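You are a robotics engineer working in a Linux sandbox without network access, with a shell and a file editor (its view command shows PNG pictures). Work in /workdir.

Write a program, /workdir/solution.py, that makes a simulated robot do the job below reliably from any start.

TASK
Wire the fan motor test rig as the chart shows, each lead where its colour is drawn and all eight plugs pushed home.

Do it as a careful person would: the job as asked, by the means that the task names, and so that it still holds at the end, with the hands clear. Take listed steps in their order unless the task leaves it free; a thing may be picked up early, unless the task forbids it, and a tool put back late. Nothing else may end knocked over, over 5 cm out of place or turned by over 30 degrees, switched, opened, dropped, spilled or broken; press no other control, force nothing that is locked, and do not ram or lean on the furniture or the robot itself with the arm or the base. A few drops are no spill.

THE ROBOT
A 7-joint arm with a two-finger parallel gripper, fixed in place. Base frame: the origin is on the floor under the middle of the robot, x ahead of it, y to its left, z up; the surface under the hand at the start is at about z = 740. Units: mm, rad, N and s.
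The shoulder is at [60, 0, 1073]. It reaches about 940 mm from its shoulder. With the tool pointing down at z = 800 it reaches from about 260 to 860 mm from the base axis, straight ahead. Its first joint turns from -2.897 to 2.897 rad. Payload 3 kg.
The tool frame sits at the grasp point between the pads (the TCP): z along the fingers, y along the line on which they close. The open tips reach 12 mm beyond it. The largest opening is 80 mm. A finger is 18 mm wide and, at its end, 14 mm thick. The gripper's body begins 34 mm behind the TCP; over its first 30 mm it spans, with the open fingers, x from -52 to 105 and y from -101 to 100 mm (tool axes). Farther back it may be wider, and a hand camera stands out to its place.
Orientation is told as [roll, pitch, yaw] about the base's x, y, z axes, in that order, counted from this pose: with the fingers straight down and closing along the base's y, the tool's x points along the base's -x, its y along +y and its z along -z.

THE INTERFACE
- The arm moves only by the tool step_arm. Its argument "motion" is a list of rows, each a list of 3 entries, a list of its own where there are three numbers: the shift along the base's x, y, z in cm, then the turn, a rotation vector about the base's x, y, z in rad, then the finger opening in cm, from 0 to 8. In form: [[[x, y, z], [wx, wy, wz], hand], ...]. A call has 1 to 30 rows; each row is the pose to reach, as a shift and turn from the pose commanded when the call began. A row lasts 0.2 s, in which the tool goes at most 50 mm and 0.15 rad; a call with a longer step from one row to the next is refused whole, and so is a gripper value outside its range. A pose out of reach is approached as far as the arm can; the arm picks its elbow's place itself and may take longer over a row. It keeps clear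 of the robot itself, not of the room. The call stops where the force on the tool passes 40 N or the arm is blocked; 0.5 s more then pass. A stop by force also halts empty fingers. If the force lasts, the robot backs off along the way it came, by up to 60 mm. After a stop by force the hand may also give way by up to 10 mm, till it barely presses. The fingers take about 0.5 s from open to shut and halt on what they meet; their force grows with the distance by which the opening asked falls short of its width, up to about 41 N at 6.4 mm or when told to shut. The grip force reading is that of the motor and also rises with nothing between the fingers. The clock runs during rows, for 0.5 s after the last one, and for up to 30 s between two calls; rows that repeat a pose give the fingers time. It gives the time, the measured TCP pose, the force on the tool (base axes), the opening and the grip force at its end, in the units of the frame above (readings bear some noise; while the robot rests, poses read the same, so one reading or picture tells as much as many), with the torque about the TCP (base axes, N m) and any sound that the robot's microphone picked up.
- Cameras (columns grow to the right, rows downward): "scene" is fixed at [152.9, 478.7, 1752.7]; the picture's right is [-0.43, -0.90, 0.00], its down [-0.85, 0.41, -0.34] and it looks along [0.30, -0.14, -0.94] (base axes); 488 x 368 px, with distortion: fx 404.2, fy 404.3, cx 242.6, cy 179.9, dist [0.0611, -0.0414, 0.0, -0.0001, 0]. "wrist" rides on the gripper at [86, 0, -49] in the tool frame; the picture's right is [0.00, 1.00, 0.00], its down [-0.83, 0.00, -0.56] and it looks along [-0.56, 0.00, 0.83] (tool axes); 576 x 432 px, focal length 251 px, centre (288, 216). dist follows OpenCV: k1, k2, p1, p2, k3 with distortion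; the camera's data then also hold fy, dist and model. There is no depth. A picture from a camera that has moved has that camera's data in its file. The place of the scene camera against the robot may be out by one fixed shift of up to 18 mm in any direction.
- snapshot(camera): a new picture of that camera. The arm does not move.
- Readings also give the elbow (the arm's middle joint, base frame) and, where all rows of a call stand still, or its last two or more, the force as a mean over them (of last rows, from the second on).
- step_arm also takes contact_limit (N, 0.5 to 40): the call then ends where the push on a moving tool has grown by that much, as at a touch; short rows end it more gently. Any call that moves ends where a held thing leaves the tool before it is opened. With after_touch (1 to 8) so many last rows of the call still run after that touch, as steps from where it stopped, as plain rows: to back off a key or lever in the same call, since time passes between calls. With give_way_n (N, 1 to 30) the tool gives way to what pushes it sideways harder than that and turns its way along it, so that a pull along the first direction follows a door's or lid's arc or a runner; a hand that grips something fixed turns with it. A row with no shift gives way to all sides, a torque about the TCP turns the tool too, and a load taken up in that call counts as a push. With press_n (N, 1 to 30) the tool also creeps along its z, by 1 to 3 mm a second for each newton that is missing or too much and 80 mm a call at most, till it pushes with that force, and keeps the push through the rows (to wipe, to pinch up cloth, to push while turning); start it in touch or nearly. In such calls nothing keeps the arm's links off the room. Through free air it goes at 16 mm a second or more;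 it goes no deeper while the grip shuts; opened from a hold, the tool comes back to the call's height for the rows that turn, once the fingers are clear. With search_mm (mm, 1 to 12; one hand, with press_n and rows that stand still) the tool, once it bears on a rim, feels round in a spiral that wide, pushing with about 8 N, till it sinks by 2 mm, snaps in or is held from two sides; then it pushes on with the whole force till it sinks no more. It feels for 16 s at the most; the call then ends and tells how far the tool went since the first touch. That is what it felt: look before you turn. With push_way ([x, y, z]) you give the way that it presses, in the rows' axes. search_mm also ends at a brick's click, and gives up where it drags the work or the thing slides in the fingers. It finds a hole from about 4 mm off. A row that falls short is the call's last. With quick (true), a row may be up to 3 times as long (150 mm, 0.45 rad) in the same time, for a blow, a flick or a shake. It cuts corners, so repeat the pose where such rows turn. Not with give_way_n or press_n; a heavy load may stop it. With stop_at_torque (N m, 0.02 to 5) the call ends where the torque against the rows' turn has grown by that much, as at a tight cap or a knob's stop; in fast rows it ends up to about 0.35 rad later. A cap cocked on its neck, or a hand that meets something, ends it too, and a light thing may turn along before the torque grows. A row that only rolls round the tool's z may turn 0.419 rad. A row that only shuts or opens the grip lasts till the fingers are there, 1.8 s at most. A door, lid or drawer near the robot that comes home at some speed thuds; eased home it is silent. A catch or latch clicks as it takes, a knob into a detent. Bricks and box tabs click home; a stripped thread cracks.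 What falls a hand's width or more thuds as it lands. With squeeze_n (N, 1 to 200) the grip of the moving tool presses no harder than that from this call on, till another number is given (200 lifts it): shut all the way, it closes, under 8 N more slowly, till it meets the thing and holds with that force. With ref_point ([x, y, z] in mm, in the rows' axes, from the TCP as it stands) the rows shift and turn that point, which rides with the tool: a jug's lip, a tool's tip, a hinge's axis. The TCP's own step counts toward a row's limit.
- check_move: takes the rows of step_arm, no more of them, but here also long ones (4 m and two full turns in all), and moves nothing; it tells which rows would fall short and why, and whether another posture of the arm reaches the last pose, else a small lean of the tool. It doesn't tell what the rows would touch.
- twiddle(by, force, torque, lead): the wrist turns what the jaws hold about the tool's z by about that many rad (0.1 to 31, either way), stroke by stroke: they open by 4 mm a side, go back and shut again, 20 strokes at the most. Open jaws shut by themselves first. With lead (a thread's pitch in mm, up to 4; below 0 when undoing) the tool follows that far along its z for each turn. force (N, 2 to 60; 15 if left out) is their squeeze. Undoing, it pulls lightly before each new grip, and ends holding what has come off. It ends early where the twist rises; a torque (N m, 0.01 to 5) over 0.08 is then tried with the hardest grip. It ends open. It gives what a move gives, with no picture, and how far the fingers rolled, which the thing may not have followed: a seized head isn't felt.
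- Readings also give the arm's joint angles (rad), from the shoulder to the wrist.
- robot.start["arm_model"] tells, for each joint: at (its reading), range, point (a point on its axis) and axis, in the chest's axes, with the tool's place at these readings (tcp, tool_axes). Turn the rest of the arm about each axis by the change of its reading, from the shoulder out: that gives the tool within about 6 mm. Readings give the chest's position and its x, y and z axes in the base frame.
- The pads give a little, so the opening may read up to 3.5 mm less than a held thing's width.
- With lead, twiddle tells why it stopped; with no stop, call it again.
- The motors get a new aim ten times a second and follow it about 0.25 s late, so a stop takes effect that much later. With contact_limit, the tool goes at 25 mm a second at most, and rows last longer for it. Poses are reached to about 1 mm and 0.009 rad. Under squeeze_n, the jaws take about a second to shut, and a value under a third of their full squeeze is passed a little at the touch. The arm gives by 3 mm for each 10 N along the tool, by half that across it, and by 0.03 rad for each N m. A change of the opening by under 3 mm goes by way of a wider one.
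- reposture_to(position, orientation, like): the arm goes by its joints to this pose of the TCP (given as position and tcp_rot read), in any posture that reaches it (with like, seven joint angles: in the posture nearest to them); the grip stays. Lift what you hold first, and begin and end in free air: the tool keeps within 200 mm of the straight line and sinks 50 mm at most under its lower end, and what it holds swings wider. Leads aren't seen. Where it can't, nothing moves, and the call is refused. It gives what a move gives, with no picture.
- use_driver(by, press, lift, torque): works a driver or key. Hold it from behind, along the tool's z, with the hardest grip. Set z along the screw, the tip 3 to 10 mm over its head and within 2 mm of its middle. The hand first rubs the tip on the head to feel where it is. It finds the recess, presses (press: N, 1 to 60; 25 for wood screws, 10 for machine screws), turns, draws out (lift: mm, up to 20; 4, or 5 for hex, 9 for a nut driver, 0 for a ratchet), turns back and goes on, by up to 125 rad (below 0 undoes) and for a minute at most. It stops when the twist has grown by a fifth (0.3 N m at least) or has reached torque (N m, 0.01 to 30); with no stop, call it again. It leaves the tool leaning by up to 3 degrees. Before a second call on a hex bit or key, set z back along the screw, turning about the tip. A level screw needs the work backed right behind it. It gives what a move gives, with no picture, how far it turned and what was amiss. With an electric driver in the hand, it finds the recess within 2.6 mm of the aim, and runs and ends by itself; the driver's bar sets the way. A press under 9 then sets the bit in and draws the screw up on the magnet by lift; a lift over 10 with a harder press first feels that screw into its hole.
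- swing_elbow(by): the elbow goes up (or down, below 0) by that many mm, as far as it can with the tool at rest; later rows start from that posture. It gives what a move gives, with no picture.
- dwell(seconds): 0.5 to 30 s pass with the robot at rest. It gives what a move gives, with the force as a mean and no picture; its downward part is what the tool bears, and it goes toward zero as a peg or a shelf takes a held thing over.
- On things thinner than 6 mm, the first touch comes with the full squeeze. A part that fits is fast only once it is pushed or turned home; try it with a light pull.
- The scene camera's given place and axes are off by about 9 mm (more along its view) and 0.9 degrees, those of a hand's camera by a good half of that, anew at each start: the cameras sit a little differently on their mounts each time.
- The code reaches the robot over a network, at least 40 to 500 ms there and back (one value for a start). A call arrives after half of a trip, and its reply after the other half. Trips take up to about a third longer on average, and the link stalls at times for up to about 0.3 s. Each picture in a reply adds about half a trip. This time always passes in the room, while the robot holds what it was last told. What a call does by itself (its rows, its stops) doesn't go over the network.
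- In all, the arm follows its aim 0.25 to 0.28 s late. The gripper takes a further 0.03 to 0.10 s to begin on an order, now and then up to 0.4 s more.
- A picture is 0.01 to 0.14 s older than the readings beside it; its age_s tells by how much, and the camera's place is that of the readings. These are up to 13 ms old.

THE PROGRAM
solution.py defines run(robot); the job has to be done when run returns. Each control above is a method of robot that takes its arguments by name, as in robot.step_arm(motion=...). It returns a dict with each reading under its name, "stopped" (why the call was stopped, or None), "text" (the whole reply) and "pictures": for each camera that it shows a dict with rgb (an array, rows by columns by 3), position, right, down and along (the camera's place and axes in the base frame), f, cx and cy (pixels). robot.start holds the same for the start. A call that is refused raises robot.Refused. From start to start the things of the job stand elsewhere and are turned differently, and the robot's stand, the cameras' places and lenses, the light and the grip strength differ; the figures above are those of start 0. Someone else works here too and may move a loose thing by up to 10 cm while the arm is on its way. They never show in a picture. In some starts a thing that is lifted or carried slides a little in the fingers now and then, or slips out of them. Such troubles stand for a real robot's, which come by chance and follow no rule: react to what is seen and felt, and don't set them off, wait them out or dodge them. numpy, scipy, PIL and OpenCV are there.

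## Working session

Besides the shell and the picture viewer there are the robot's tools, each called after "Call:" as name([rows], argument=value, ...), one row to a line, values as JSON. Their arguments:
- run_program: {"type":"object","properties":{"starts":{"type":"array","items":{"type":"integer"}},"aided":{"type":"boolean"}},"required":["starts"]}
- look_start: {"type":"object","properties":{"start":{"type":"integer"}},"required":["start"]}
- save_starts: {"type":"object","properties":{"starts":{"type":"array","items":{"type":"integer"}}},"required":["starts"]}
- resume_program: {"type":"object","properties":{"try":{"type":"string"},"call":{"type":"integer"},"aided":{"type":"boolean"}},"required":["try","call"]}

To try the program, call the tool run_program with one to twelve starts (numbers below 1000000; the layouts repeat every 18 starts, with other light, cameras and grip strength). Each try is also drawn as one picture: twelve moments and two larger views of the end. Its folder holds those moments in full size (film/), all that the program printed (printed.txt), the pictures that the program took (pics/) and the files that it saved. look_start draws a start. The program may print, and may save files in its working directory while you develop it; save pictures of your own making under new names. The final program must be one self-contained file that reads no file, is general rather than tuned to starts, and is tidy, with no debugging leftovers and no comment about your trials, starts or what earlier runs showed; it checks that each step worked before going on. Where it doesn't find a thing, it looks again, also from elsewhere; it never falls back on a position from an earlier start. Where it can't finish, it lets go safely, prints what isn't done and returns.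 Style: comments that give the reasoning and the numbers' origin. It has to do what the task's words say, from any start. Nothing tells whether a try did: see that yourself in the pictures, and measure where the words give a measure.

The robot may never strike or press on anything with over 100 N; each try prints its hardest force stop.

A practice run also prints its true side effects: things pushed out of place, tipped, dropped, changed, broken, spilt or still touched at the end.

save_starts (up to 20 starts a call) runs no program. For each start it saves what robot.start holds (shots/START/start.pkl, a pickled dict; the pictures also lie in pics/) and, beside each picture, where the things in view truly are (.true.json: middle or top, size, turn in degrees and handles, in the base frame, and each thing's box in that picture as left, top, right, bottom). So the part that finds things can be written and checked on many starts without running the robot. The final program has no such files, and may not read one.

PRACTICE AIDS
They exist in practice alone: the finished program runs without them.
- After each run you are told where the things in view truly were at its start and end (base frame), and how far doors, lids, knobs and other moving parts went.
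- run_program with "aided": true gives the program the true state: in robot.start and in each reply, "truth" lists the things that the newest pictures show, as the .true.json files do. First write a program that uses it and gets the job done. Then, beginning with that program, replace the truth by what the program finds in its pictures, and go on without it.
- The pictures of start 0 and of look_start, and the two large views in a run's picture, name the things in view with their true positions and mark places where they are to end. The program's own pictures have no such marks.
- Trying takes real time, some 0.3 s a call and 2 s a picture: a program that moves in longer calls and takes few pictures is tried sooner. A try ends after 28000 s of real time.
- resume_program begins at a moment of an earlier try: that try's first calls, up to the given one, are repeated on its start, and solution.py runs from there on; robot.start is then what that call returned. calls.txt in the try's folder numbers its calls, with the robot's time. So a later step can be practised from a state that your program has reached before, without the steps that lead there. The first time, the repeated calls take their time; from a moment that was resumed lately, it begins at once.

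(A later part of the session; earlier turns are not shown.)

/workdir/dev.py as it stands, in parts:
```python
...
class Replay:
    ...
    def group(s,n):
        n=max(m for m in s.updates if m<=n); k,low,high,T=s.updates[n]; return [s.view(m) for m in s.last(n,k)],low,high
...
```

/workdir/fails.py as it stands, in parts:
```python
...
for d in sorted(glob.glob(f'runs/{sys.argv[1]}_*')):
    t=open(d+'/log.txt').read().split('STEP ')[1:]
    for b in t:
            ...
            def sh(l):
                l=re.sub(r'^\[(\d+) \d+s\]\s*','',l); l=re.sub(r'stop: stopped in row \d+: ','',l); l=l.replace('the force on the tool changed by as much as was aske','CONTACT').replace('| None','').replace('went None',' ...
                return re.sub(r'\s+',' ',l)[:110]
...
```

```bash
cd /workdir && cat > lg.py <<'P'
import sys,glob,re
# lg.py RUN [starts] [f]: compact steps; f = failed only
run=sys.argv[1]; only=[a for a in sys.argv[2:] if a.isdigit()]; F='f' in sys.argv[2:]; K=[a for a in sys.argv[2:] if a in('fetch','connect')]
lo=[int(a[1:]) for a in sys.argv[2:] if a[0]=='>' or a[0]=='n']; lo=lo[0] if lo else 0
for d in sorted(glob.glob(f'runs/{run}_*')):
    st=d.split('start')[1]
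    if only and st not in only: continue
    T=open(d+'/log.txt').read()
    for m in re.finditer(r'\[(\d+) \d+s\] STEP (.*?)  -> (\w+)',T,re.S):
        n,b,res=m.groups()
        if F and res=='True' or K and not b.startswith(K[0]) or int(n)<lo: continue
        L=[re.sub(r'^\[(\d+) \d+s\]\s*','',l) for l in b.split('\n')[:-1]]
        o=[]
        for l in L:
            l=re.sub(r'\s+',' ',l).replace('[ ','[').replace(' ]',']').replace('None','').replace('True','T').replace('False','F!')
            l=re.sub(r'stop: CONTACT F (\[.*?\]).*',lambda k:'X%s'%[round(float(x)) for x in k.group(1)[1:-1].split(',')],l)
            l=re.sub(r'pressed \[.*? (\S+)\] \[.*?\]',r'P z\1',l).replace('it sank and bears again, or is h','sank').replace('array','')
            l=re.sub(r'take T w (\S+) off.*',r'w\1',l); l=re.sub(r'laid \(\((.*?)\), .*?dz(\S+)\', \'(h\S+)\'\)',r'laid\1 dz\2 \3',l)
            l=re.sub(r'(-?\d+\.\d)\d*',r'\1',l); l=re.sub(r'\.(?=[ \]])','',l); l=re.sub(r'regrasp T.*','',l); l=l.replace('insert T','IN')
            if l.strip(): o.append(l[:100])
        print(st,n,'OK' if res=='True' else 'FAIL','|','; '.join(o).replace(', ',','))
P
python lg.py 014 connect
```

```text
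0 68 OK | connect red c1.5 at[-116 321 7] h-54 t0 a90 q0.7 s3.9 sock1 err[-1.5 0.4 0] dt0; w13.0; held T w 13.0 slid -0.8 terr[2.9 -0 0.2] dt0; X[0,1,2]; laid[-204.,240.,13] dz0.5 h0; held T w 13.3 slid 0.0 terr[1 -1.2 -0.2] dt0; seat h-49 c0.5; X[-1,0,0]; P z78.8 snap [-2.1,-0.2,-16.9] : it sank and bears again,or is ; IN
0 123 OK | connect yellow c1.7 at[-63 351 7] h-4 t19 a110 q0.7 s1.5 sock0 err[-1.6 0.1 -1] dt0; w13.1; held T w 13.0 slid -0.9 terr[3.6 -1.2 0.7] dt0; X[0,0,0]; laid[-206.,280.,16] dz1.3 h0; held T w 13.1 slid -5.7 terr[0.2 -0.3 0.3] dt0; seat h-40 c0.5; X[1,0,0]; P z84.2 snap [-1.3,1.0,-6.8] : it sank and bears again,or is ; IN
1 34 OK | connect yellow c-1.0 at[-85 44 40] h4 t14 a15 q0.6 s2.8 sock0 err[0.6 0.3 1.2] dt1; w13.7; held T w 13.7 slid -4.9 terr[3.5 -2.3 1.1] dt0; seat h0 c0.0; P z78.8 snap [-0.1,0.3,-6.3] : it sank and bears again,or is ; IN
1 118 OK | connect red c1.4 at[-146 220 7] h23 t0 a90 q0.6 s2.4 sock2 err[1.6 -0.2 -0] dt0; w13.5; held T w 13.5 slid 1.9 terr[-2.9 -0 -3.2] dt0; laid[-192.,100.,13] dz-1.0 h0; held T w 13.5 slid -4.4 terr[-1.3 -1 1.3] dt-1; seat h-49 c0.5; X[0,-1,1]; P z83 snap [-1.3,0.2,-16.5] : it sank and bears again,or is ; IN
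1 175 OK | connect red c1.1 at[-172 190 7] h-59 t0 a90 q0.7 s2.2 sock1 err[1 0.6 -0] dt0; w13.4; held T w 13.2 slid -0.7 terr[1.8 -1.4 0.8] dt0; X[0,0,0]; laid[-206.,240.,13] dz1.5 h0; held T w 13.0 slid -1.8 terr[-0.3 0.2 7.8] dt18; seat h-40 c0.6; X[-1,0,0]; P z81.2  [2.2,2.9,-14.3] ; P z80.1   ; short [-25.8 230.4 88.5] wanted [-23.7 231.6 102.9] [2.1 1 -0.9 1.9 -0.3 0.3 1.8]; IN
10 34 OK | connect blue c1.7 at[-54 -38 35] h2 t24 a15 q0.5 s1.8 sock5 err[0.5 -0.2 0.7] dt2; w13.5; held T w 13.5 slid -2.5 terr[3 3 0.7] dt2; seat h-9 c1.1; P z83.5 snap [0.1,-0.1,-6.2] : it sank and bears again,or is ; IN
10 76 OK | connect yellow c1.4 at[-55 47 37] h12 t6 a15 q0.5 s1.5 sock4 err[-0.4 -0 0.9] dt2; w13.5; held T w 13.5 slid -3.2 terr[1.9 -0.5 1.3] dt4; seat h0 c1.0; X[0,0,0]; P z89.5  [0.0,-0.2,-11.5] : it sank and bears again,or is ; P z83.9 snap  ; short [-9.2 -52.6 103] wanted [-7 -53.6 117.8] [0.1 0.5 -0.4 2.1 0.8 0.4 -1]; IN
10 121 FAIL | connect red c2.7 at[-103 126 31] h160 t7 a90 q0.5 s1.0 sock1 err[-1.4 -1.5 -0.5] dt-1; w13.0; held T w 13.0 slid 0.0 terr[-1.9 1.1 -0.9] dt-4; X[0,0,1]; laid[-205.,180.,12] dz2.8 h0; held F! w 0.0 slid 0.0 terr[-8.5 47.1 -18.3] dt0; regrasp F! w 0.0; set_down [-204.5 180 41] w 0.0
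10 174 FAIL | connect red c0.9 at[-231 146 7] h107 t0 a90 q0.6 s1.9 sock1 err[-0.3 -1.8 0] dt0; w13.3; held T w 13.3 slid 0.0 terr[-0.8 1.2 0.4] dt1; laid[-192.,180.,13] dz-1.0 h0; held F! w 0.1 slid 0.0 terr[-7.5 41.1 -18.4] dt0; regrasp F! w 0.1; set_down [-189.5 180 41] w 0.1
10 226 OK | connect blue c2.4 at[-132 -357 7] h-105 t0 a90 q0.6 s1.9 sock6 err[-0.7 -1.6 -0] dt0; w13.2; held T w 13.2 slid 0.9 terr[-1.8 0.6 -0.2] dt0; X[0,0,0]; laid[-204.,-280.,13] dz-0.5 h0; held T w 13.4 slid -0.9 terr[1.8 1.2 -14.2] dt-37; seat h-10 c2.3; P z83.4  [6.4,-0.5,-6.1] : it sank and bears again,or is ; P z66.6   ; short [-27.2 -199.8 78.5] wanted [-22.3 -200.6 92.2] [-0.3 0.7 -0.3 1.9 2 0.4 -2.1]; IN
10 282 FAIL | connect red c2.2 at[-217 151 7] h112 t0 a90 q0.6 s1.8 sock1 err[-0.8 -1.5 -0] dt0; w13.3; held T w 13.3 slid 0.0 terr[-0.3 0.7 -0.7] dt2; X[0,0,1]; laid[-190.,200.,13] dz1.3 h0; X[0,0,0]; held F! w 0.0 slid 0.0 terr[-1.6 33.8 -18.4] dt0; regrasp F! w 0.0; set_down [-189.3 199.7 42.6] w 0.0
10 334 FAIL | connect red c1.5 at[-208 176 9] h101 t39 a55 q0.6 s1.9 sock1 err[-0.1 -2 1.9] dt4; w13.0; held T w 13.0 slid 0.8 terr[0.5 1.3 -2.1] dt5; seat h49 c1.2; X[0,0,2]; P z87.3  [-4.1,-4.5,-11.8] : it sank and bears again,or is ; P z86.8   ; X[-1,0,4]; insert F!; check: would fall short: row 1,2,3,4,5,6 (row 1: joint 5,6 at its end (1 is at the shoulder); ; check: would fall short: row 2,3,4,5,6 (row 2: joint 5,6 at its end (1 is at the shoulder); sho; check: would fall short: row 1,2,3,4,5,6 (row 1: joint 5,6 at its end (1 is at the shoulder); ; check: would fall short: row 2,3,4,5,6 (row 2: joint 5,6 at its end (1 is at the shoulder); sho; check: would fall short: row 2,3,4,5,6 (row 2: joint 6,7 at its end (1 is at the shoulder); sho; check: would fall short: row 2,3,4,5,6 (row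 2: joint 5,6 at its end (1 is at the shoulder); sho; carry_to FAILED 140; laid ; regrasp F! w 13.0; set_down [-10.7 197.4 125] w 13.0; X[1,0,-1]
13 34 OK | connect yellow c-0.7 at[-86 44 40] h4 t26 a30 q0.6 s2.7 sock4 err[-2.8 -0.8 1.3] dt3; w13.7; held T w 13.2 slid 0.0 terr[-12.7 2.8 0.3] dt0; seat h-9 c0.5; X[0,0,0]; insert F!; X[0,1,-1]; laid[-190.,0.,18] dz7.0 h0; held T w 18.1 slid -9.8 terr[1 0.9 -5.1] dt0; seat h0 c0.7; X[1,1,2]; P z94.8  [1.4,-3.4,-11.9] : it sank and bears again,or is ; P z84.2 snap  ; short [-33.8 -56.5 96.3] wanted [-32.6 -54.2 107.1] [-0.1 0.9 0.7 2.1 0.3 -0.5 -0.9]; IN
13 95 OK | connect red c-0.3 at[-40 181 36] h1 t6 a0 q0.7 s2.3 sock2 err[-2.1 -0.1 1.2] dt2; w13.7; held T w 13.7 slid -1.7 terr[-0 0.1 -1.4] dt3; seat h39 c0.5; X[-1,0,1]; P z91.5  [-0.1,-3.2,-11.1] : it sank and bears again,or is ; P z84.4 snap  ; short [-6.8 97.6 102.7] wanted [-3.2 99.7 119.4] [0.7 0.7 0.1 1.6 -0.1 0.8 -0.6]; IN
13 138 FAIL | connect blue c2.3 at[-89 -348 7] h3 t0 a90 q0.7 s1.6 sock6 err[-1.3 -0.1 -0] dt0; w13.5; held T w 13.5 slid 1.3 terr[0.1 -0.3 -0.3] dt0; X[1,0,0]; laid[-191.,-260.,13] dz-0.4 h0; X[-4,2,6]; regrasp F! w 16.9; set_down [-191.2 -259.9 12.6] w 16.9
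13 178 OK | connect blue c2.2 at[-202 -264 7] h4 t0 a90 q0.7 s1.6 sock6 err[-1.4 -0.7 0] dt0; w13.3; held T w 13.3 slid 0.9 terr[2.2 -0.4 0.6] dt0; X[0,1,0]; laid[-189.,-220.,13] dz2.4 h0; X[0,0,3]; held T w 13.6 slid -2.5 terr[1.2 1 -0.5] dt0; seat h-30 c1.3; X[2,-1,1]; P z81.9 snap [-0.3,-0.4,-16.2] : it sank and bears again,or is ; IN
15 34 OK | connect yellow c-0.2 at[-57 51 38] h5 t1 a15 q0.7 s2.1 sock0 err[-2.1 -0.9 1.1] dt1; w13.2; held T w 13.2 slid -1.7 terr[0.8 1.3 1] dt1; seat h-50 c0.5; X[-1,0,0]; P z84.3 snap [0.5,-0.2,-6.6] : it sank and bears again,or is ; IN
15 80 OK | connect black c1.4 at[-142 -14 9] h-28 t4 a90 q0.4 s1.9 sock3 err[-0.6 -1.7 1.7] dt1; X[0,0,-1]; w13.4; held T w 13.4 slid -1.4 terr[1.1 0.6 0.9] dt1; X[0,0,0]; laid[-189.,80.,14] dz1.4 h0; held T w 13.2 slid -1.8 terr[1.3 1.2 0.1] dt0; seat h-49 c0.5; X[2,1,1]; P z81.8 snap [-0.3,0.2,-6.2] : it sank and bears again,or is ; IN
15 145 FAIL | connect black c1.7 at[-137 -70 7] h169 t0 a90 q0.5 s2.1 sock7 err[-0.4 0.9 -0] dt0; w13.2; held T w 13.2 slid 1.3 terr[-1.1 -0.3 0.1] dt0; X[-1,1,0]; laid[-191.,-160.,13] dz0.5 h0; X[0,0,1]; regrasp F! w 17.3; set_down [-189.9 -159.2 14.2] w 17.3
15 197 FAIL | connect black c1.8 at[-197 -210 7] h122 t0 a90 q0.5 s2.2 sock7 err[-0.2 0.1 -0] dt0; w13.4; held T w 13.4 slid 0.3 terr[-1.7 -0.6 -0.5] dt0; X[0,0,1]; laid[-207.,0.,13] dz3.8 h0; X[1,1,3]; held F! w 0.1 slid 0.0 terr[11.7 -59.7 18.1] dt0; regrasp F! w 0.1; set_down [-203.6 -0.9 44] w 0.1
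15 254 OK | connect blue c1.7 at[-130 -368 7] h-95 t0 a90 q0.6 s1.9 sock6 err[-1 -0.9 0] dt0; w13.1; held T w 13.1 slid 0.9 terr[-1.2 0.9 -0.2] dt1; X[-1,0,1]; laid[-189.,-220.,13] dz0.3 h0; held T w 13.1 slid -11.7 terr[0.8 0.7 -3.9] dt-4; seat h-40 c1.3; X[-1,1,1]; P z95.1  [4.0,0.0,-14.8] : it sank and bears again,or is ; P z90.9 snap  ; short [-24.5 -182.2 99.1] wanted [-24.9 -182.6 113.7] [1.3 0.9 -0.7 2 0.3 -0.3 0.6]; IN
15 316 OK | connect blue c1.9 at[-192 -366 8] h-56 t16 a110 q0.7 s2.0 sock5 err[-0.6 0 1.6] dt3; w13.2; held T w 13.2 slid -0.7 terr[2.5 1.5 1.8] dt3; X[0,0,0]; laid[-206.,-240.,14] dz4.4 h0; X[0,0,2]; held T w 13.4 slid 4.3 terr[0.7 0.9 -0.1] dt1; seat h-59 c0.8; X[0,1,0]; P z75.8 snap [0.2,0.0,-6.2] : it sank and bears again,or is ; IN
15 379 OK | connect yellow c2.5 at[-104 405 7] h-56 t0 a90 q0.7 s1.6 sock4 err[-0.8 -0.9 0] dt0; w13.6; held T w 13.5 slid 1.0 terr[-1.7 0.4 -1] dt0; X[0,0,0]; laid[-202.,160.,13] dz-0.7 h0; held T w 13.2 slid -6.1 terr[0.9 -0.1 -1.1] dt1; seat h-49 c0.8; X[0,0,0]; P z85.9 snap [0.6,0.5,-16.1] : it sank and bears again,or is ; IN
3 34 FAIL | connect red c2.1 at[-126 338 7] h211 t0 a90 q0.7 s2.0 sock1 err[-0.7 -0.8 -1] dt0; w13.2; held T w 13.2 slid 1.9 terr[-2.9 -0.1 -1] dt0; X[1,0,1]; laid[-183.,328.,13] dz3.0 h75; held F! w 0.0 slid 0.0 terr[26.3 -32.7 12.4] dt22; regrasp F! w 0.0; set_down [-182.3 330.1 41] w 0.0
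3 85 FAIL | connect red c2.6 at[-141 315 7] h204 t0 a90 q0.7 s1.9 sock1 err[-0.8 -1 -1] dt0; w13.4; held T w 13.4 slid 1.4 terr[-3.2 -0.3 -1.8] dt-1; X[0,0,1]; laid[-182.,330.,13] dz2.5 h74; held F! w 0.2 slid 0.0 terr[-15.5 -43.3 18.4] dt0; regrasp F! w 0.2; set_down [-182.3 330.1 41] w 0.2
3 136 OK | connect yellow c2.3 at[-58 -12 43] h37 t10 a30 q0.5 s0.7 sock4 err[-1.6 -0.7 1.3] dt3; w13.2; held T w 13.2 slid -1.1 terr[1.2 0.3 4.3] dt1; seat h-50 c0.5; X[0,0,-1]; P z80.1 snap [-2.1,-0.5,-17.2] : it sank and bears again,or is ; IN
3 180 FAIL | connect red c2.2 at[-156 284 7] h154 t0 a90 q0.7 s1.8 sock1 err[-0.8 -0.3 -0] dt0; X[-1,0,1]; w13.2; held T w 13.1 slid 0.9 terr[-1.1 -1.2 -1.2] dt-1; X[0,1,-1]; laid[-183.,349.,16] dz2.5 h75; held F! w 2.0 slid 0.0 terr[1.3 -27.7 14.3] dt20; regrasp F! w 2.0; set_down [-182.3 350.1 41] w 2.0
5 34 FAIL | connect yellow c0.9 at[-30 -10 37] h93 t9 a0 q0.7 s2.7 sock0 err[0.1 1.4 3.1] dt0; X[0,0,0]; take F! w 27.5 off [1.9 -2.5 10.4]
5 68 OK | connect red c1.5 at[-57 416 7] h-21 t0 a90 q0.7 s1.6 sock1 err[0.3 1.1 0] dt0; w13.7; held T w 13.7 slid -0.5 terr[-0.3 -1 -0.2] dt-1; X[0,0,1]; laid[-185.,260.,13] dz2.6 h0; X[-1,-1,2]; held T w 13.1 slid -5.4 terr[-0.2 -1.4 -1.2] dt0; seat h-49 c0.5; X[0,0,0]; P z83.9 snap [1.1,0.3,-17.9] : it sank and bears again,or is ; IN
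5 121 FAIL | connect red c2.0 at[-140 294 7] h15 t0 a90 q0.7 s1.7 sock2 err[0.2 1.7 -0] dt0; X[-1,0,1]; w13.5; held T w 13.5 slid -2.4 terr[-1 -1.7 -0.7] dt0; X[0,0,0]; carry_to FAILED 136; laid ; regrasp F! w 13.3; set_down [-182.6 159.9 48.9] w 13.3; X[0,0,0]
5 160 FAIL | connect red c2.1 at[-191 179 7] h52 t0 a90 q0.7 s1.8 sock2 err[-0.1 1 -0] dt0; w13.6; held T w 13.6 slid -0.9 terr[-1.1 -0.4 0.8] dt1; X[1,0,0]; laid[-189.,100.,13] dz0.7 h0; held F! w 0.0 slid 0.0 terr[-12.5 -11.2 18.3] dt0; regrasp F! w 0.0; set_down [-189.5 100 41] w 0.0
5 209 FAIL | connect red c1.9 at[-223 95 7] h73 t0 a90 q0.7 s1.9 sock2 err[0.5 1.1 -0] dt0; w13.1; held T w 13.1 slid -2.7 terr[-1.4 -0.6 0.4] dt0; X[0,1,0]; laid[-202.,160.,13] dz0.9 h0; held F! w 0.0 slid 0.0 terr[-30.7 -26.7 18.3] dt0; regrasp F! w 0.0; set_down [-204.5 160 41] w 0.0
6 34 OK | connect blue c-0.6 at[-65 -246 40] h0 t14 a15 q0.6 s3.1 sock5 err[1.3 -0.3 0.9] dt1; w13.2; held T w 13.2 slid -1.0 terr[0.3 0.3 0.1] dt1; seat h0 c0.0; X[-1,-1,0]; P z81.7 snap [-0.6,-1.2,-16.8] : it sank and bears again,or is ; IN
6 74 OK | connect yellow c-0.7 at[-41 -33 36] h-6 t8 a15 q0.6 s2.5 sock4 err[0.4 -0.4 1.7] dt1; w13.6; held T w 13.6 slid -1.9 terr[-0.1 -0.3 -0.1] dt1; seat h0 c0.0; X[-1,0,1]; P z85.3  [-1.4,-1.6,-13.3] : it sank and bears again,or is ; P z80.7 snap  ; short [-16.9 -54.9 101.4] wanted [-16.1 -54 114.5] [1 0.5 -0.3 2.2 0.7 0.3 -0.7]; IN
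6 121 FAIL | connect black c-0.8 at[-85 -43 39] h-6 t15 a15 q0.5 s1.5 sock3 err[1.1 1.2 -0.4] dt2; w14.9; held T w 14.6 slid -0.7 terr[1.5 -1.6 0.6] dt1; X[1,3,-3]; carry_to FAILED 28; insert F!; X[4,3,-6]; carry_to FAILED 135; laid ; regrasp F! w 14.9; set_down [-81.1 -43.7 113.3] w 14.9; X[0,0,0]
6 161 FAIL | connect red c0.6 at[-42 92 36] h-1 t3 a0 q0.7 s2.4 sock2 err[0.6 -0 1] dt2; X[0,0,-1]; take F! w 28.6 off [1.7 0.8 4.9]
6 191 OK | connect black c1.4 at[-86 -44 38] h-20 t3 a0 q0.4 s2.0 sock3 err[0.5 0.7 -0.6] dt3; w13.3; held T w 13.2 slid 1.5 terr[-1.7 2.7 0.1] dt0; seat h0 c0.0; X[-1,0,0]; P z78.1 snap [-2.6,-1.5,-17.5] : it sank and bears again,or is ; IN
6 235 FAIL | connect blue c3.2 at[-65 -329 9] h-103 t7 a90 q0.7 s1.7 sock6 err[0.4 -0.4 -2.2] dt-1; w12.9; held T w 12.9 slid -1.6 terr[0.7 -1.4 0] dt-3; X[0,1,1]; laid[-186.,-280.,17] dz2.8 h0; held F! w 0.2 slid 0.0 terr[-11 25.5 18.4] dt0; regrasp F! w 0.2; set_down [-189.5 -280 41] w 0.2
6 283 OK | connect red c2.2 at[-42 92 36] h-13 t11 a15 q0.7 s2.3 sock2 err[0.2 0.3 1.6] dt3; w13.2; held T w 13.2 slid -1.3 terr[-0.4 1.2 -0] dt3; seat h0 c0.0; X[0,-1,1]; P z80.7 snap [-2.3,-1.4,-17.7] : it sank and bears again,or is ; IN
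```

```bash
cd /workdir; wc -l src/*.py; cat build.sh
```

```text
   94 src/a_base.py
  135 src/b_rig.py
  150 src/c_sight.py
  245 src/d_plug.py
   83 src/e_cable.py
  146 src/f_arm.py
  137 src/g_room.py
  268 src/h_plan.py
  363 src/i_job.py
  114 src/z_debug.py
 1735 total
#!/bin/bash
cd /workdir
python - "$@" <<'P'
import glob,sys
files=sorted(glob.glob('src/[a-y]_*.py'))+[f if f!='debug' else 'src/z_debug.py' for f in sys.argv[1:]]
open('solution.py','w').write('\n\n'.join(open(f).read().rstrip('\n')+'\n' for f in files))
P
python -c "import ast;ast.parse(open('solution.py').read())" && wc -l solution.py
```

```bash
cd /workdir; cat src/i_job.py
```

```text
CRUISE = 150.0                             # the TCP's height for crossing plugs, switch and motor
# Where the camera stands for a survey: place, heading and pitch in degrees. One row looks
# from the front, the other from behind, down into the gap between rail and boxes.
STATIONS = ([((-250, -300, 250), -15, 10)] + [((-240, y, 250), 0, 10) for y in (-150, 0, 150, 300)]
            + [((-190, 380, 250), 0, 0)] + [((-45, y, 240), 165 + y / 12, 22) for y in (360, 210, 70, -70, -200, -320)])
# The pads give, so a plug reads 13 mm by its sides and up to 19 by its edges, a cable about 2.
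PAD_GIVE, PLUG_WIDTHS, CABLE_WIDTHS = 0.7, (11.5, 20.0), (0.7, 6.0)
TABLE_LOW, TABLE_HIGH = np.array([-300.0, -470.0, 2.0]), np.array([150.0, 470.0, 124.0])


class Stuck(Exception):
    """The job can't be carried on."""


def raised(p, height):
    return np.array([p[0], p[1], max(p[2], height)])


def camera_pose(place, heading, pitch):
    R = tool_axes(np.radians(heading), np.radians(pitch))
    return place - R @ CAMERA_AT, R


class Job:
    def __init__(self, robot):
        self.robot, self.arm, self.scene = robot, Arm(robot), Scene()
        self.wiring, self.failures, self.views = {}, [], {}

    def planner(self):
        return Planner(self.arm, self.scene, self.wiring, self.failures)

    # ----- getting about

    def route(self, p, R):
        """The shortest of a few ways to a pose that keeps clear of the wall, the chart and the rig."""
        arm = self.arm

        def room(poses):
            points, axes = (np.array(column) for column in zip(*poses))
            return np.minimum(*FIXED.clearance(points, axes, arm.opening)).min()

        def inward(q):
            return np.array([min(q[0], -150), np.clip(q[1], -260, 330), max(q[2], CRUISE + 30)])

        a, b = inward(arm.p), inward(p)
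        ways = ([], [(a, arm.R)], [(b, R)], [(a, arm.R), (b, R)],
                [(a, arm.upright(arm.p, arm.R, a)), (b, arm.upright(p, R, b))])
        need = min(20, room([(arm.p, arm.R), (p, R)]) - 1)
        return next((way for way in ways if room(arm.steps(way + [(p, R)], 15, 0.1)) > need), ways[-1]) + [(p, R)]

    def travel(self, p, R, **options):
        """Bring the empty hand to a pose, by way of the cruising height."""
        arm = self.arm
        for _ in range(2):
            if arm.p[2] < CRUISE - 25:
                arm.go((raised(arm.p, CRUISE), arm.R))
            if arm.go(*self.route(raised(p, CRUISE), R), (p, R), **options):
                return True
            self.unwind()
        return False

    def unwind(self):
        """Give the arm a fresh posture, high over the middle of the open table."""
        arm, middle = self.arm, np.array([-230.0, 60.0, 280.0])
        arm.go((raised(arm.p, CRUISE + 30), arm.R))
        arm.go(*self.route(middle, arm.upright(arm.p, arm.R, middle)))
        arm.unwind(middle)

    # ----- looking

    def pictures(self, poses):
        self.arm.opening = 80.0
        return [self.arm.picture() for p, R in poses if self.travel(p, R, rest=2)]

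    def locate(self):
        """Find the rig, then calibrate the hand's camera on it during a first survey."""
        arm = self.arm
        score, rig = max((spot_rig(View(picture)) for picture in self.robot.start["pictures"].values()),
                         key=lambda found: found[0])
        arm.use(rig)
        over = self.pictures([camera_pose((-250, 0, 380), 0, 10)])[0].place(arm.mount, Rig(0, 0, 0, 0))
        score, rig = match_rig(over, rig.t, 60, rig.pose[3] + np.radians(np.arange(-6, 6.1, 0.5)), 2.0)
        arm.use(rig)
        self.visit(STATIONS[:6])
        aside = self.pictures([camera_pose((-110, 150, 240), 90, 10)])
        self.visit(STATIONS[6:])
        rig, arm.mount, agree = calibrate([over, *aside, *self.views.values()], rig, arm.mount)
        if agree < 30:
            raise Stuck("the rig was not found")
        arm.use(rig)
        self.scene.update([read_colours(view, 80.0) for view in self.views.values()], TABLE_LOW, TABLE_HIGH)

    def visit(self, stations):
        for station in stations:
            self.views.pop(station, None)
            for view in self.pictures([camera_pose(*station)]):
                self.views[station] = view

    def survey(self, y_low=-470, y_high=470):
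        """Look over the table again between these limits."""
        stations = [s for s in STATIONS if y_low - 130 < s[0][1] < y_high + 130]
        if self.arm.angles(self.arm.p, self.arm.R)[0] > np.pi / 2:
            stations.reverse()
        self.visit(stations)
        views = [read_colours(self.views[station], 80.0) for station in stations if station in self.views]
        low, high = TABLE_LOW.copy(), TABLE_HIGH.copy()
        low[1], high[1] = max(y_low, low[1]), min(y_high, high[1])
        self.scene.update(views, low, high)

    def look_closely(self, point):
        """Look at one place from three more sides, the hand standing as near above it as there is room."""
        arm, poses = self.arm, []
        shifts = lattice(np.arange(-120, 1, 15), np.arange(-60, 121, 15), [0])
        for heading in (-60, 15, 95):
            R = np.repeat([tool_axes(np.radians(heading), np.radians(8))], len(shifts), 0)
            p = raised(point + 90 * UP, CRUISE - 10) + shifts + 15 * R[0, :, 0] * [-1, -1, 0]
            cost = (np.linalg.norm(shifts, axis=1) + 1000 * (np.minimum(*FIXED.clearance(p, R, 80.0)) < 15)
                    + 1000 * (arm.strain(p, R) > 0.7))
            if cost.min() < 1000:
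                poses.append((p[np.argmin(cost)], R[0]))
        if arm.angles(arm.p, arm.R)[0] > 1.0:
            poses.reverse()
        views = [read_colours(view, 80.0) for view in self.pictures(poses)]
        views += [view for view in self.views.values() if abs(view.t[1] - point[1]) < 170]
        centre = np.round(point / CELL) * CELL
        self.scene.update(views, np.maximum(centre - [70, 70, 1000], TABLE_LOW),
                          np.minimum(centre + [70, 70, 1000], TABLE_HIGH))

    def sees(self, colour, points):
        """Whether a new picture shows this colour at these points."""
        view = read_colours(self.arm.picture(), self.arm.width)
        # Gloss and shadow hide much of a black lead, so some of the points have to do.
        votes = sample(cv2.dilate(view.votes, np.ones((9, 9), "u1")), view.project(points[None]))[0]
        seen = in_sight(view, points)
        return (votes[seen, COLOURS.index(colour)] > -0.2).sum() >= 0.25 * seen.sum()

    def check_hold(self, step):
        """Whether the plug shows between the fingers; the hold is set right along its axis.

        The camera sees a held plug from the side, so it can tell no more than that."""
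        arm = self.arm
        arm.go(rest=2)
        if not PLUG_WIDTHS[0] < arm.width < PLUG_WIDTHS[1]:
            return False
        view = read_colours(arm.picture(), arm.width)
        view.hand[:], view.floor[:] = False, 0
        R = arm.R @ step.hold[1].T
        centre = arm.p - R @ step.hold[0]
        axes = np.kron(np.eye(2), R)
        belief = axes @ np.diag(np.array([4, 0.3, 0.3, 4, 0.1, 0.1]) ** -2.0) @ axes.T
        plug = max((fit_plug(Plug(step.colour, centre + slid * R[:, 0], R), [view], belief) for slid in (0, -5, 5)),
                   key=lambda fit: fit.quality)
        if plug.quality > 0.5:
            step.hold = (step.hold[0] - PIN * ((plug.centre - centre) @ R[:, 0]), step.hold[1])
        body = centre + lattice(np.linspace(0, 10, 5), [-4.5, 4.5], [-4.5, 4.5]) @ R.T
        return COLOURS[np.argmax(sample(view.tint, view.project(body)).mean(0))] == step.colour

    # ----- taking hold and letting go

    def take(self, step, opening, marks):
        """Come down on a grasp, if the marks still show the lead there, and shut the fingers."""
        arm = self.arm
        arm.opening = opening
        if not self.travel(raised(step.p + 45 * UP, CRUISE), step.R):
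            return False
        if not arm.can([(step.p, step.R)]):
            self.unwind()
            if not (self.travel(raised(step.p + 45 * UP, CRUISE), step.R) and arm.can([(step.p, step.R)])):
                return False
        if not (arm.go((step.p + 45 * UP, step.R), step=20, rest=2) and self.sees(step.colour, marks)):
            return False
        if arm.go((step.p + 6 * UP, step.R), contact_limit=6):
            arm.go((step.p, step.R), step=1.5, rest=1, contact_limit=4)
        # A cable under a fingertip stops it 4 mm early, which may still do.
        if np.linalg.norm(arm.p - step.p) > 5:
            return False
        arm.grip(0.0)
        return True

    def carry(self, *poses):
        """Move with a lead in the hand; a snag ends the move before the pull does harm."""
        return self.arm.go(*poses, step=20, contact_limit=8)

    def carry_to(self, places, way_to):
        """Carry the held plug to the first of these places that the arm can get to."""
        arm = self.arm
        if not self.carry((raised(arm.p, CRUISE - 25), arm.R)):
            return None
        for place in places[:12:2]:
            way, last = way_to(place)
            if arm.can(way + last):
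                return place if self.carry(*way) else None
        return None

    def release(self, opening):
        self.arm.grip(opening)
        self.arm.go((raised(self.arm.p + 30 * UP, CRUISE), self.arm.R), step=15)

    def set_down(self):
        """Lower what is held, where the hand is, and let go of it."""
        arm, firm = self.arm, self.scene.firm()
        drop = min(min(firm.clearance(arm.p, arm.R, PLUG_OPENING)) - 6, firm.above(arm.p, wide=True) - 25)
        if drop > 0:
            arm.shift(-drop * UP, contact_limit=4)
        self.release(PLUG_OPENING)

    def pick_plug(self, step):
        arm = self.arm
        if not self.take(step, PLUG_OPENING, step.plug.at(np.linspace(-10, 14, 7), 0, 0)):
            return False
        # Where the fingers stopped early, they hold the plug higher up.
        short = (arm.p - step.p)[2] * step.R[2] * [1, 0, 1]
        step.hold = (step.hold[0] + step.hold[1] @ short, step.hold[1])
        if not (PLUG_WIDTHS[0] < arm.width < PLUG_WIDTHS[1] and self.carry((arm.p + 25 * UP, arm.R))
                and self.check_hold(step)):
            arm.go((step.p + 2 * UP, step.R), contact_limit=4)
            self.release(PLUG_OPENING)
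            return False
        self.scene.loose.remove(step.plug)
        return True

    def lay_plug(self, step):
        """Bring the held plug down on the open table, still held. Gives the place, or None."""
        arm = self.arm
        berth = self.carry_to(self.planner().berths(step, arm.width + PAD_GIVE), lambda berth: (
            self.route(raised(berth.p, CRUISE - 30), berth.R) + [(berth.p + 25 * UP, berth.R)],
            [(berth.p, berth.R)] + [berth.then] * (step.kind == "connect")))
        if berth:
            if arm.go((berth.p + 5 * UP, berth.R), step=3, contact_limit=4):
                arm.go((berth.p - UP, berth.R), step=1.2, contact_limit=3)
        return berth

    def regrasp(self, step):
        """Change to the slanted hold. The plug lies on the table meanwhile, between fingers
        that are only just open, so that the springy cable can't turn it away."""
        arm = self.arm
        berth = self.lay_plug(step)
        if not berth or arm.width < PLUG_WIDTHS[0]:
            return False
        arm.grip(arm.width + PAD_GIVE + 3)
        p, R = berth.then
        if arm.go((p + 1.5 * UP, R), contact_limit=8):
            arm.go((p, R), step=1, contact_limit=3)
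        if np.linalg.norm(turn_of(arm.R @ R.T)) > 0.1 or arm.p[2] > p[2] + 5:
            self.failures.append(berth.then)
            return False
        place, axes = slanted(step.hold, arm.grip(0.0) + PAD_GIVE)
        step.hold = (place - (arm.p - p)[2] * underside(step.hold), axes)
        return self.carry((arm.p + 25 * UP, arm.R)) and self.check_hold(step)

    # ----- the three kinds of step

    def turn_round(self, step):
        if not self.pick_plug(step):
            return False
        laid = self.lay_plug(step)
        self.set_down()
        return bool(laid)

    def connect(self, step):
        if not self.pick_plug(step):
            return False
        for attempt in range(3):
            # Laying the plug flat also makes its hold known again, should it have slid.
            if (attempt or not step.direct) and not self.regrasp(step):
                break
            if self.insert(step):
                return True
            if self.arm.width < PLUG_WIDTHS[0] or self.arm.opening:
                break
        else:
            self.lay_plug(step)
        self.set_down()
        return False

    def insert(self, step):
        """Carry the held plug to its socket, feel the pin in and push it home."""
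        arm, hover = self.arm, (PIN_LENGTH + 28) * UP
        # Coming from the front keeps the cable from winding round plugs that are in.
        seat = self.carry_to(self.planner().seats(step.hold, step.socket, self.scene.firm()), lambda seat: (
            self.route(seat.p + hover + [-110, 0, 5], seat.R) + [(seat.p + hover, seat.R)], [(seat.p, seat.R)]))
        if not seat:
            return False
        # The pads fix the pin across them, so it can only be off along them: turned about
        # the grip, or shifted. The search finds a hole from 4 mm off, so tries are 7 mm apart.
        across = seat.R[:, 1]
        for side in (0, 1, -1):
            frame = turn(side * np.radians(5) * across) @ seat.frame
            tip = SOCKETS[step.socket] + 7 * side * np.cross(across, -UP)
            p, R = carried(tip - (HALF[0] + PIN_LENGTH) * frame[:, 0], frame, step.hold)
            if not (self.carry((raised(arm.p, p[2] + 8), arm.R), (p + 8 * UP, R)) and arm.width > PLUG_WIDTHS[0]):
                return False
            arm.shift(-12 * UP, step=1.5, contact_limit=2)
            arm.press(15, search=5)
            snapped = "snap" in arm.reply["text"]
            if not snapped and arm.p[2] < p[2] - 5:
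                arm.press(28)
                snapped = "snap" in arm.reply["text"]
            if snapped or arm.p[2] < p[2] - PIN_LENGTH + 3:
                self.scene.seated[step.socket] = Plug(step.colour, SOCKETS[step.socket] + HALF[0] * UP, seat.frame)
                arm.grip(arm.width + 10)
                arm.shift(-35 * arm.R[:, 2], step=8)
                return True
        return False

    def fetch(self, step):
        arm, end = self.arm, step.end
        marks = end.cable.beads[np.linalg.norm(end.cable.beads - step.at, axis=1) < 15]
        if not self.take(step, CABLE_OPENING, marks):
            return False
        if not CABLE_WIDTHS[0] < arm.width < CABLE_WIDTHS[1]:
            self.release(CABLE_OPENING + 5)
            return False
        # The plug comes out best straight upwards, and then hangs clear of the boxes.
        height = step.hang + 2 * HALF[0] + BOX_TOP
        top = np.array([min(end.at[0], max(arm.p[0], -20)), max(end.at[1], min(arm.p[1], -340)), height])
        if len(self.planner().free_sockets(step.colour)) == 1:
            slack = np.sqrt(max((LEAD_LENGTH - step.hang - 30) ** 2 - (height - end.other[2]) ** 2, 80 ** 2))
            apart = top[:2] - end.other[:2]
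            top[:2] = end.other[:2] + apart * min(1, slack / np.linalg.norm(apart))
        if min(FIXED.clearance(top, arm.R, 0.0)) < 15:
            top[:2] = arm.p[:2]
        R = arm.upright(arm.p, arm.R, step.spot)
        laid = (self.carry((arm.p + 12 * UP, arm.R), (raised(top, arm.p[2] + 20), arm.R))
                and self.carry(*self.route(step.spot + height * UP, R))
                and self.carry((step.spot + (step.hang + 20) * UP, R), (step.rest + 30 * UP, R)))
        self.set_down()
        return laid

    # ----- the job

    def work(self):
        self.locate()
        self.wiring = dict(red=[1, 2], yellow=[0, 4], blue=[5, 6], black=[3, 7])
        for _ in range(45):
            if len(self.scene.seated) == len(SOCKETS):
                return
            rough = self.planner().choose()
            if rough is None:
                raise Stuck("no way was found to take hold of a lead")
            self.look_closely(rough.at)
            step = self.planner().choose(rough)
            if step is None or np.linalg.norm(step.at - rough.at) > 55:
                self.failures.append((rough.p, rough.R))
                continue
            before = self.scene.clouds[step.colour][:, 1]
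            if not getattr(self, step.kind)(step):
                self.failures.append((step.p, step.R))
            if self.arm.opening < 1:
                self.release(PLUG_OPENING)
            touched = np.r_[before, self.arm.p[1]]
            if self.arm.wound:
                self.unwind()
            self.survey(CELL * (touched.min() // CELL) - 90, CELL * (touched.max() // CELL) + 90)
        raise Stuck("too many attempts")


def run(robot):
    job = Job(robot)
    try:
        job.work()
    except Stuck as reason:
        print("Not done:", reason)
```

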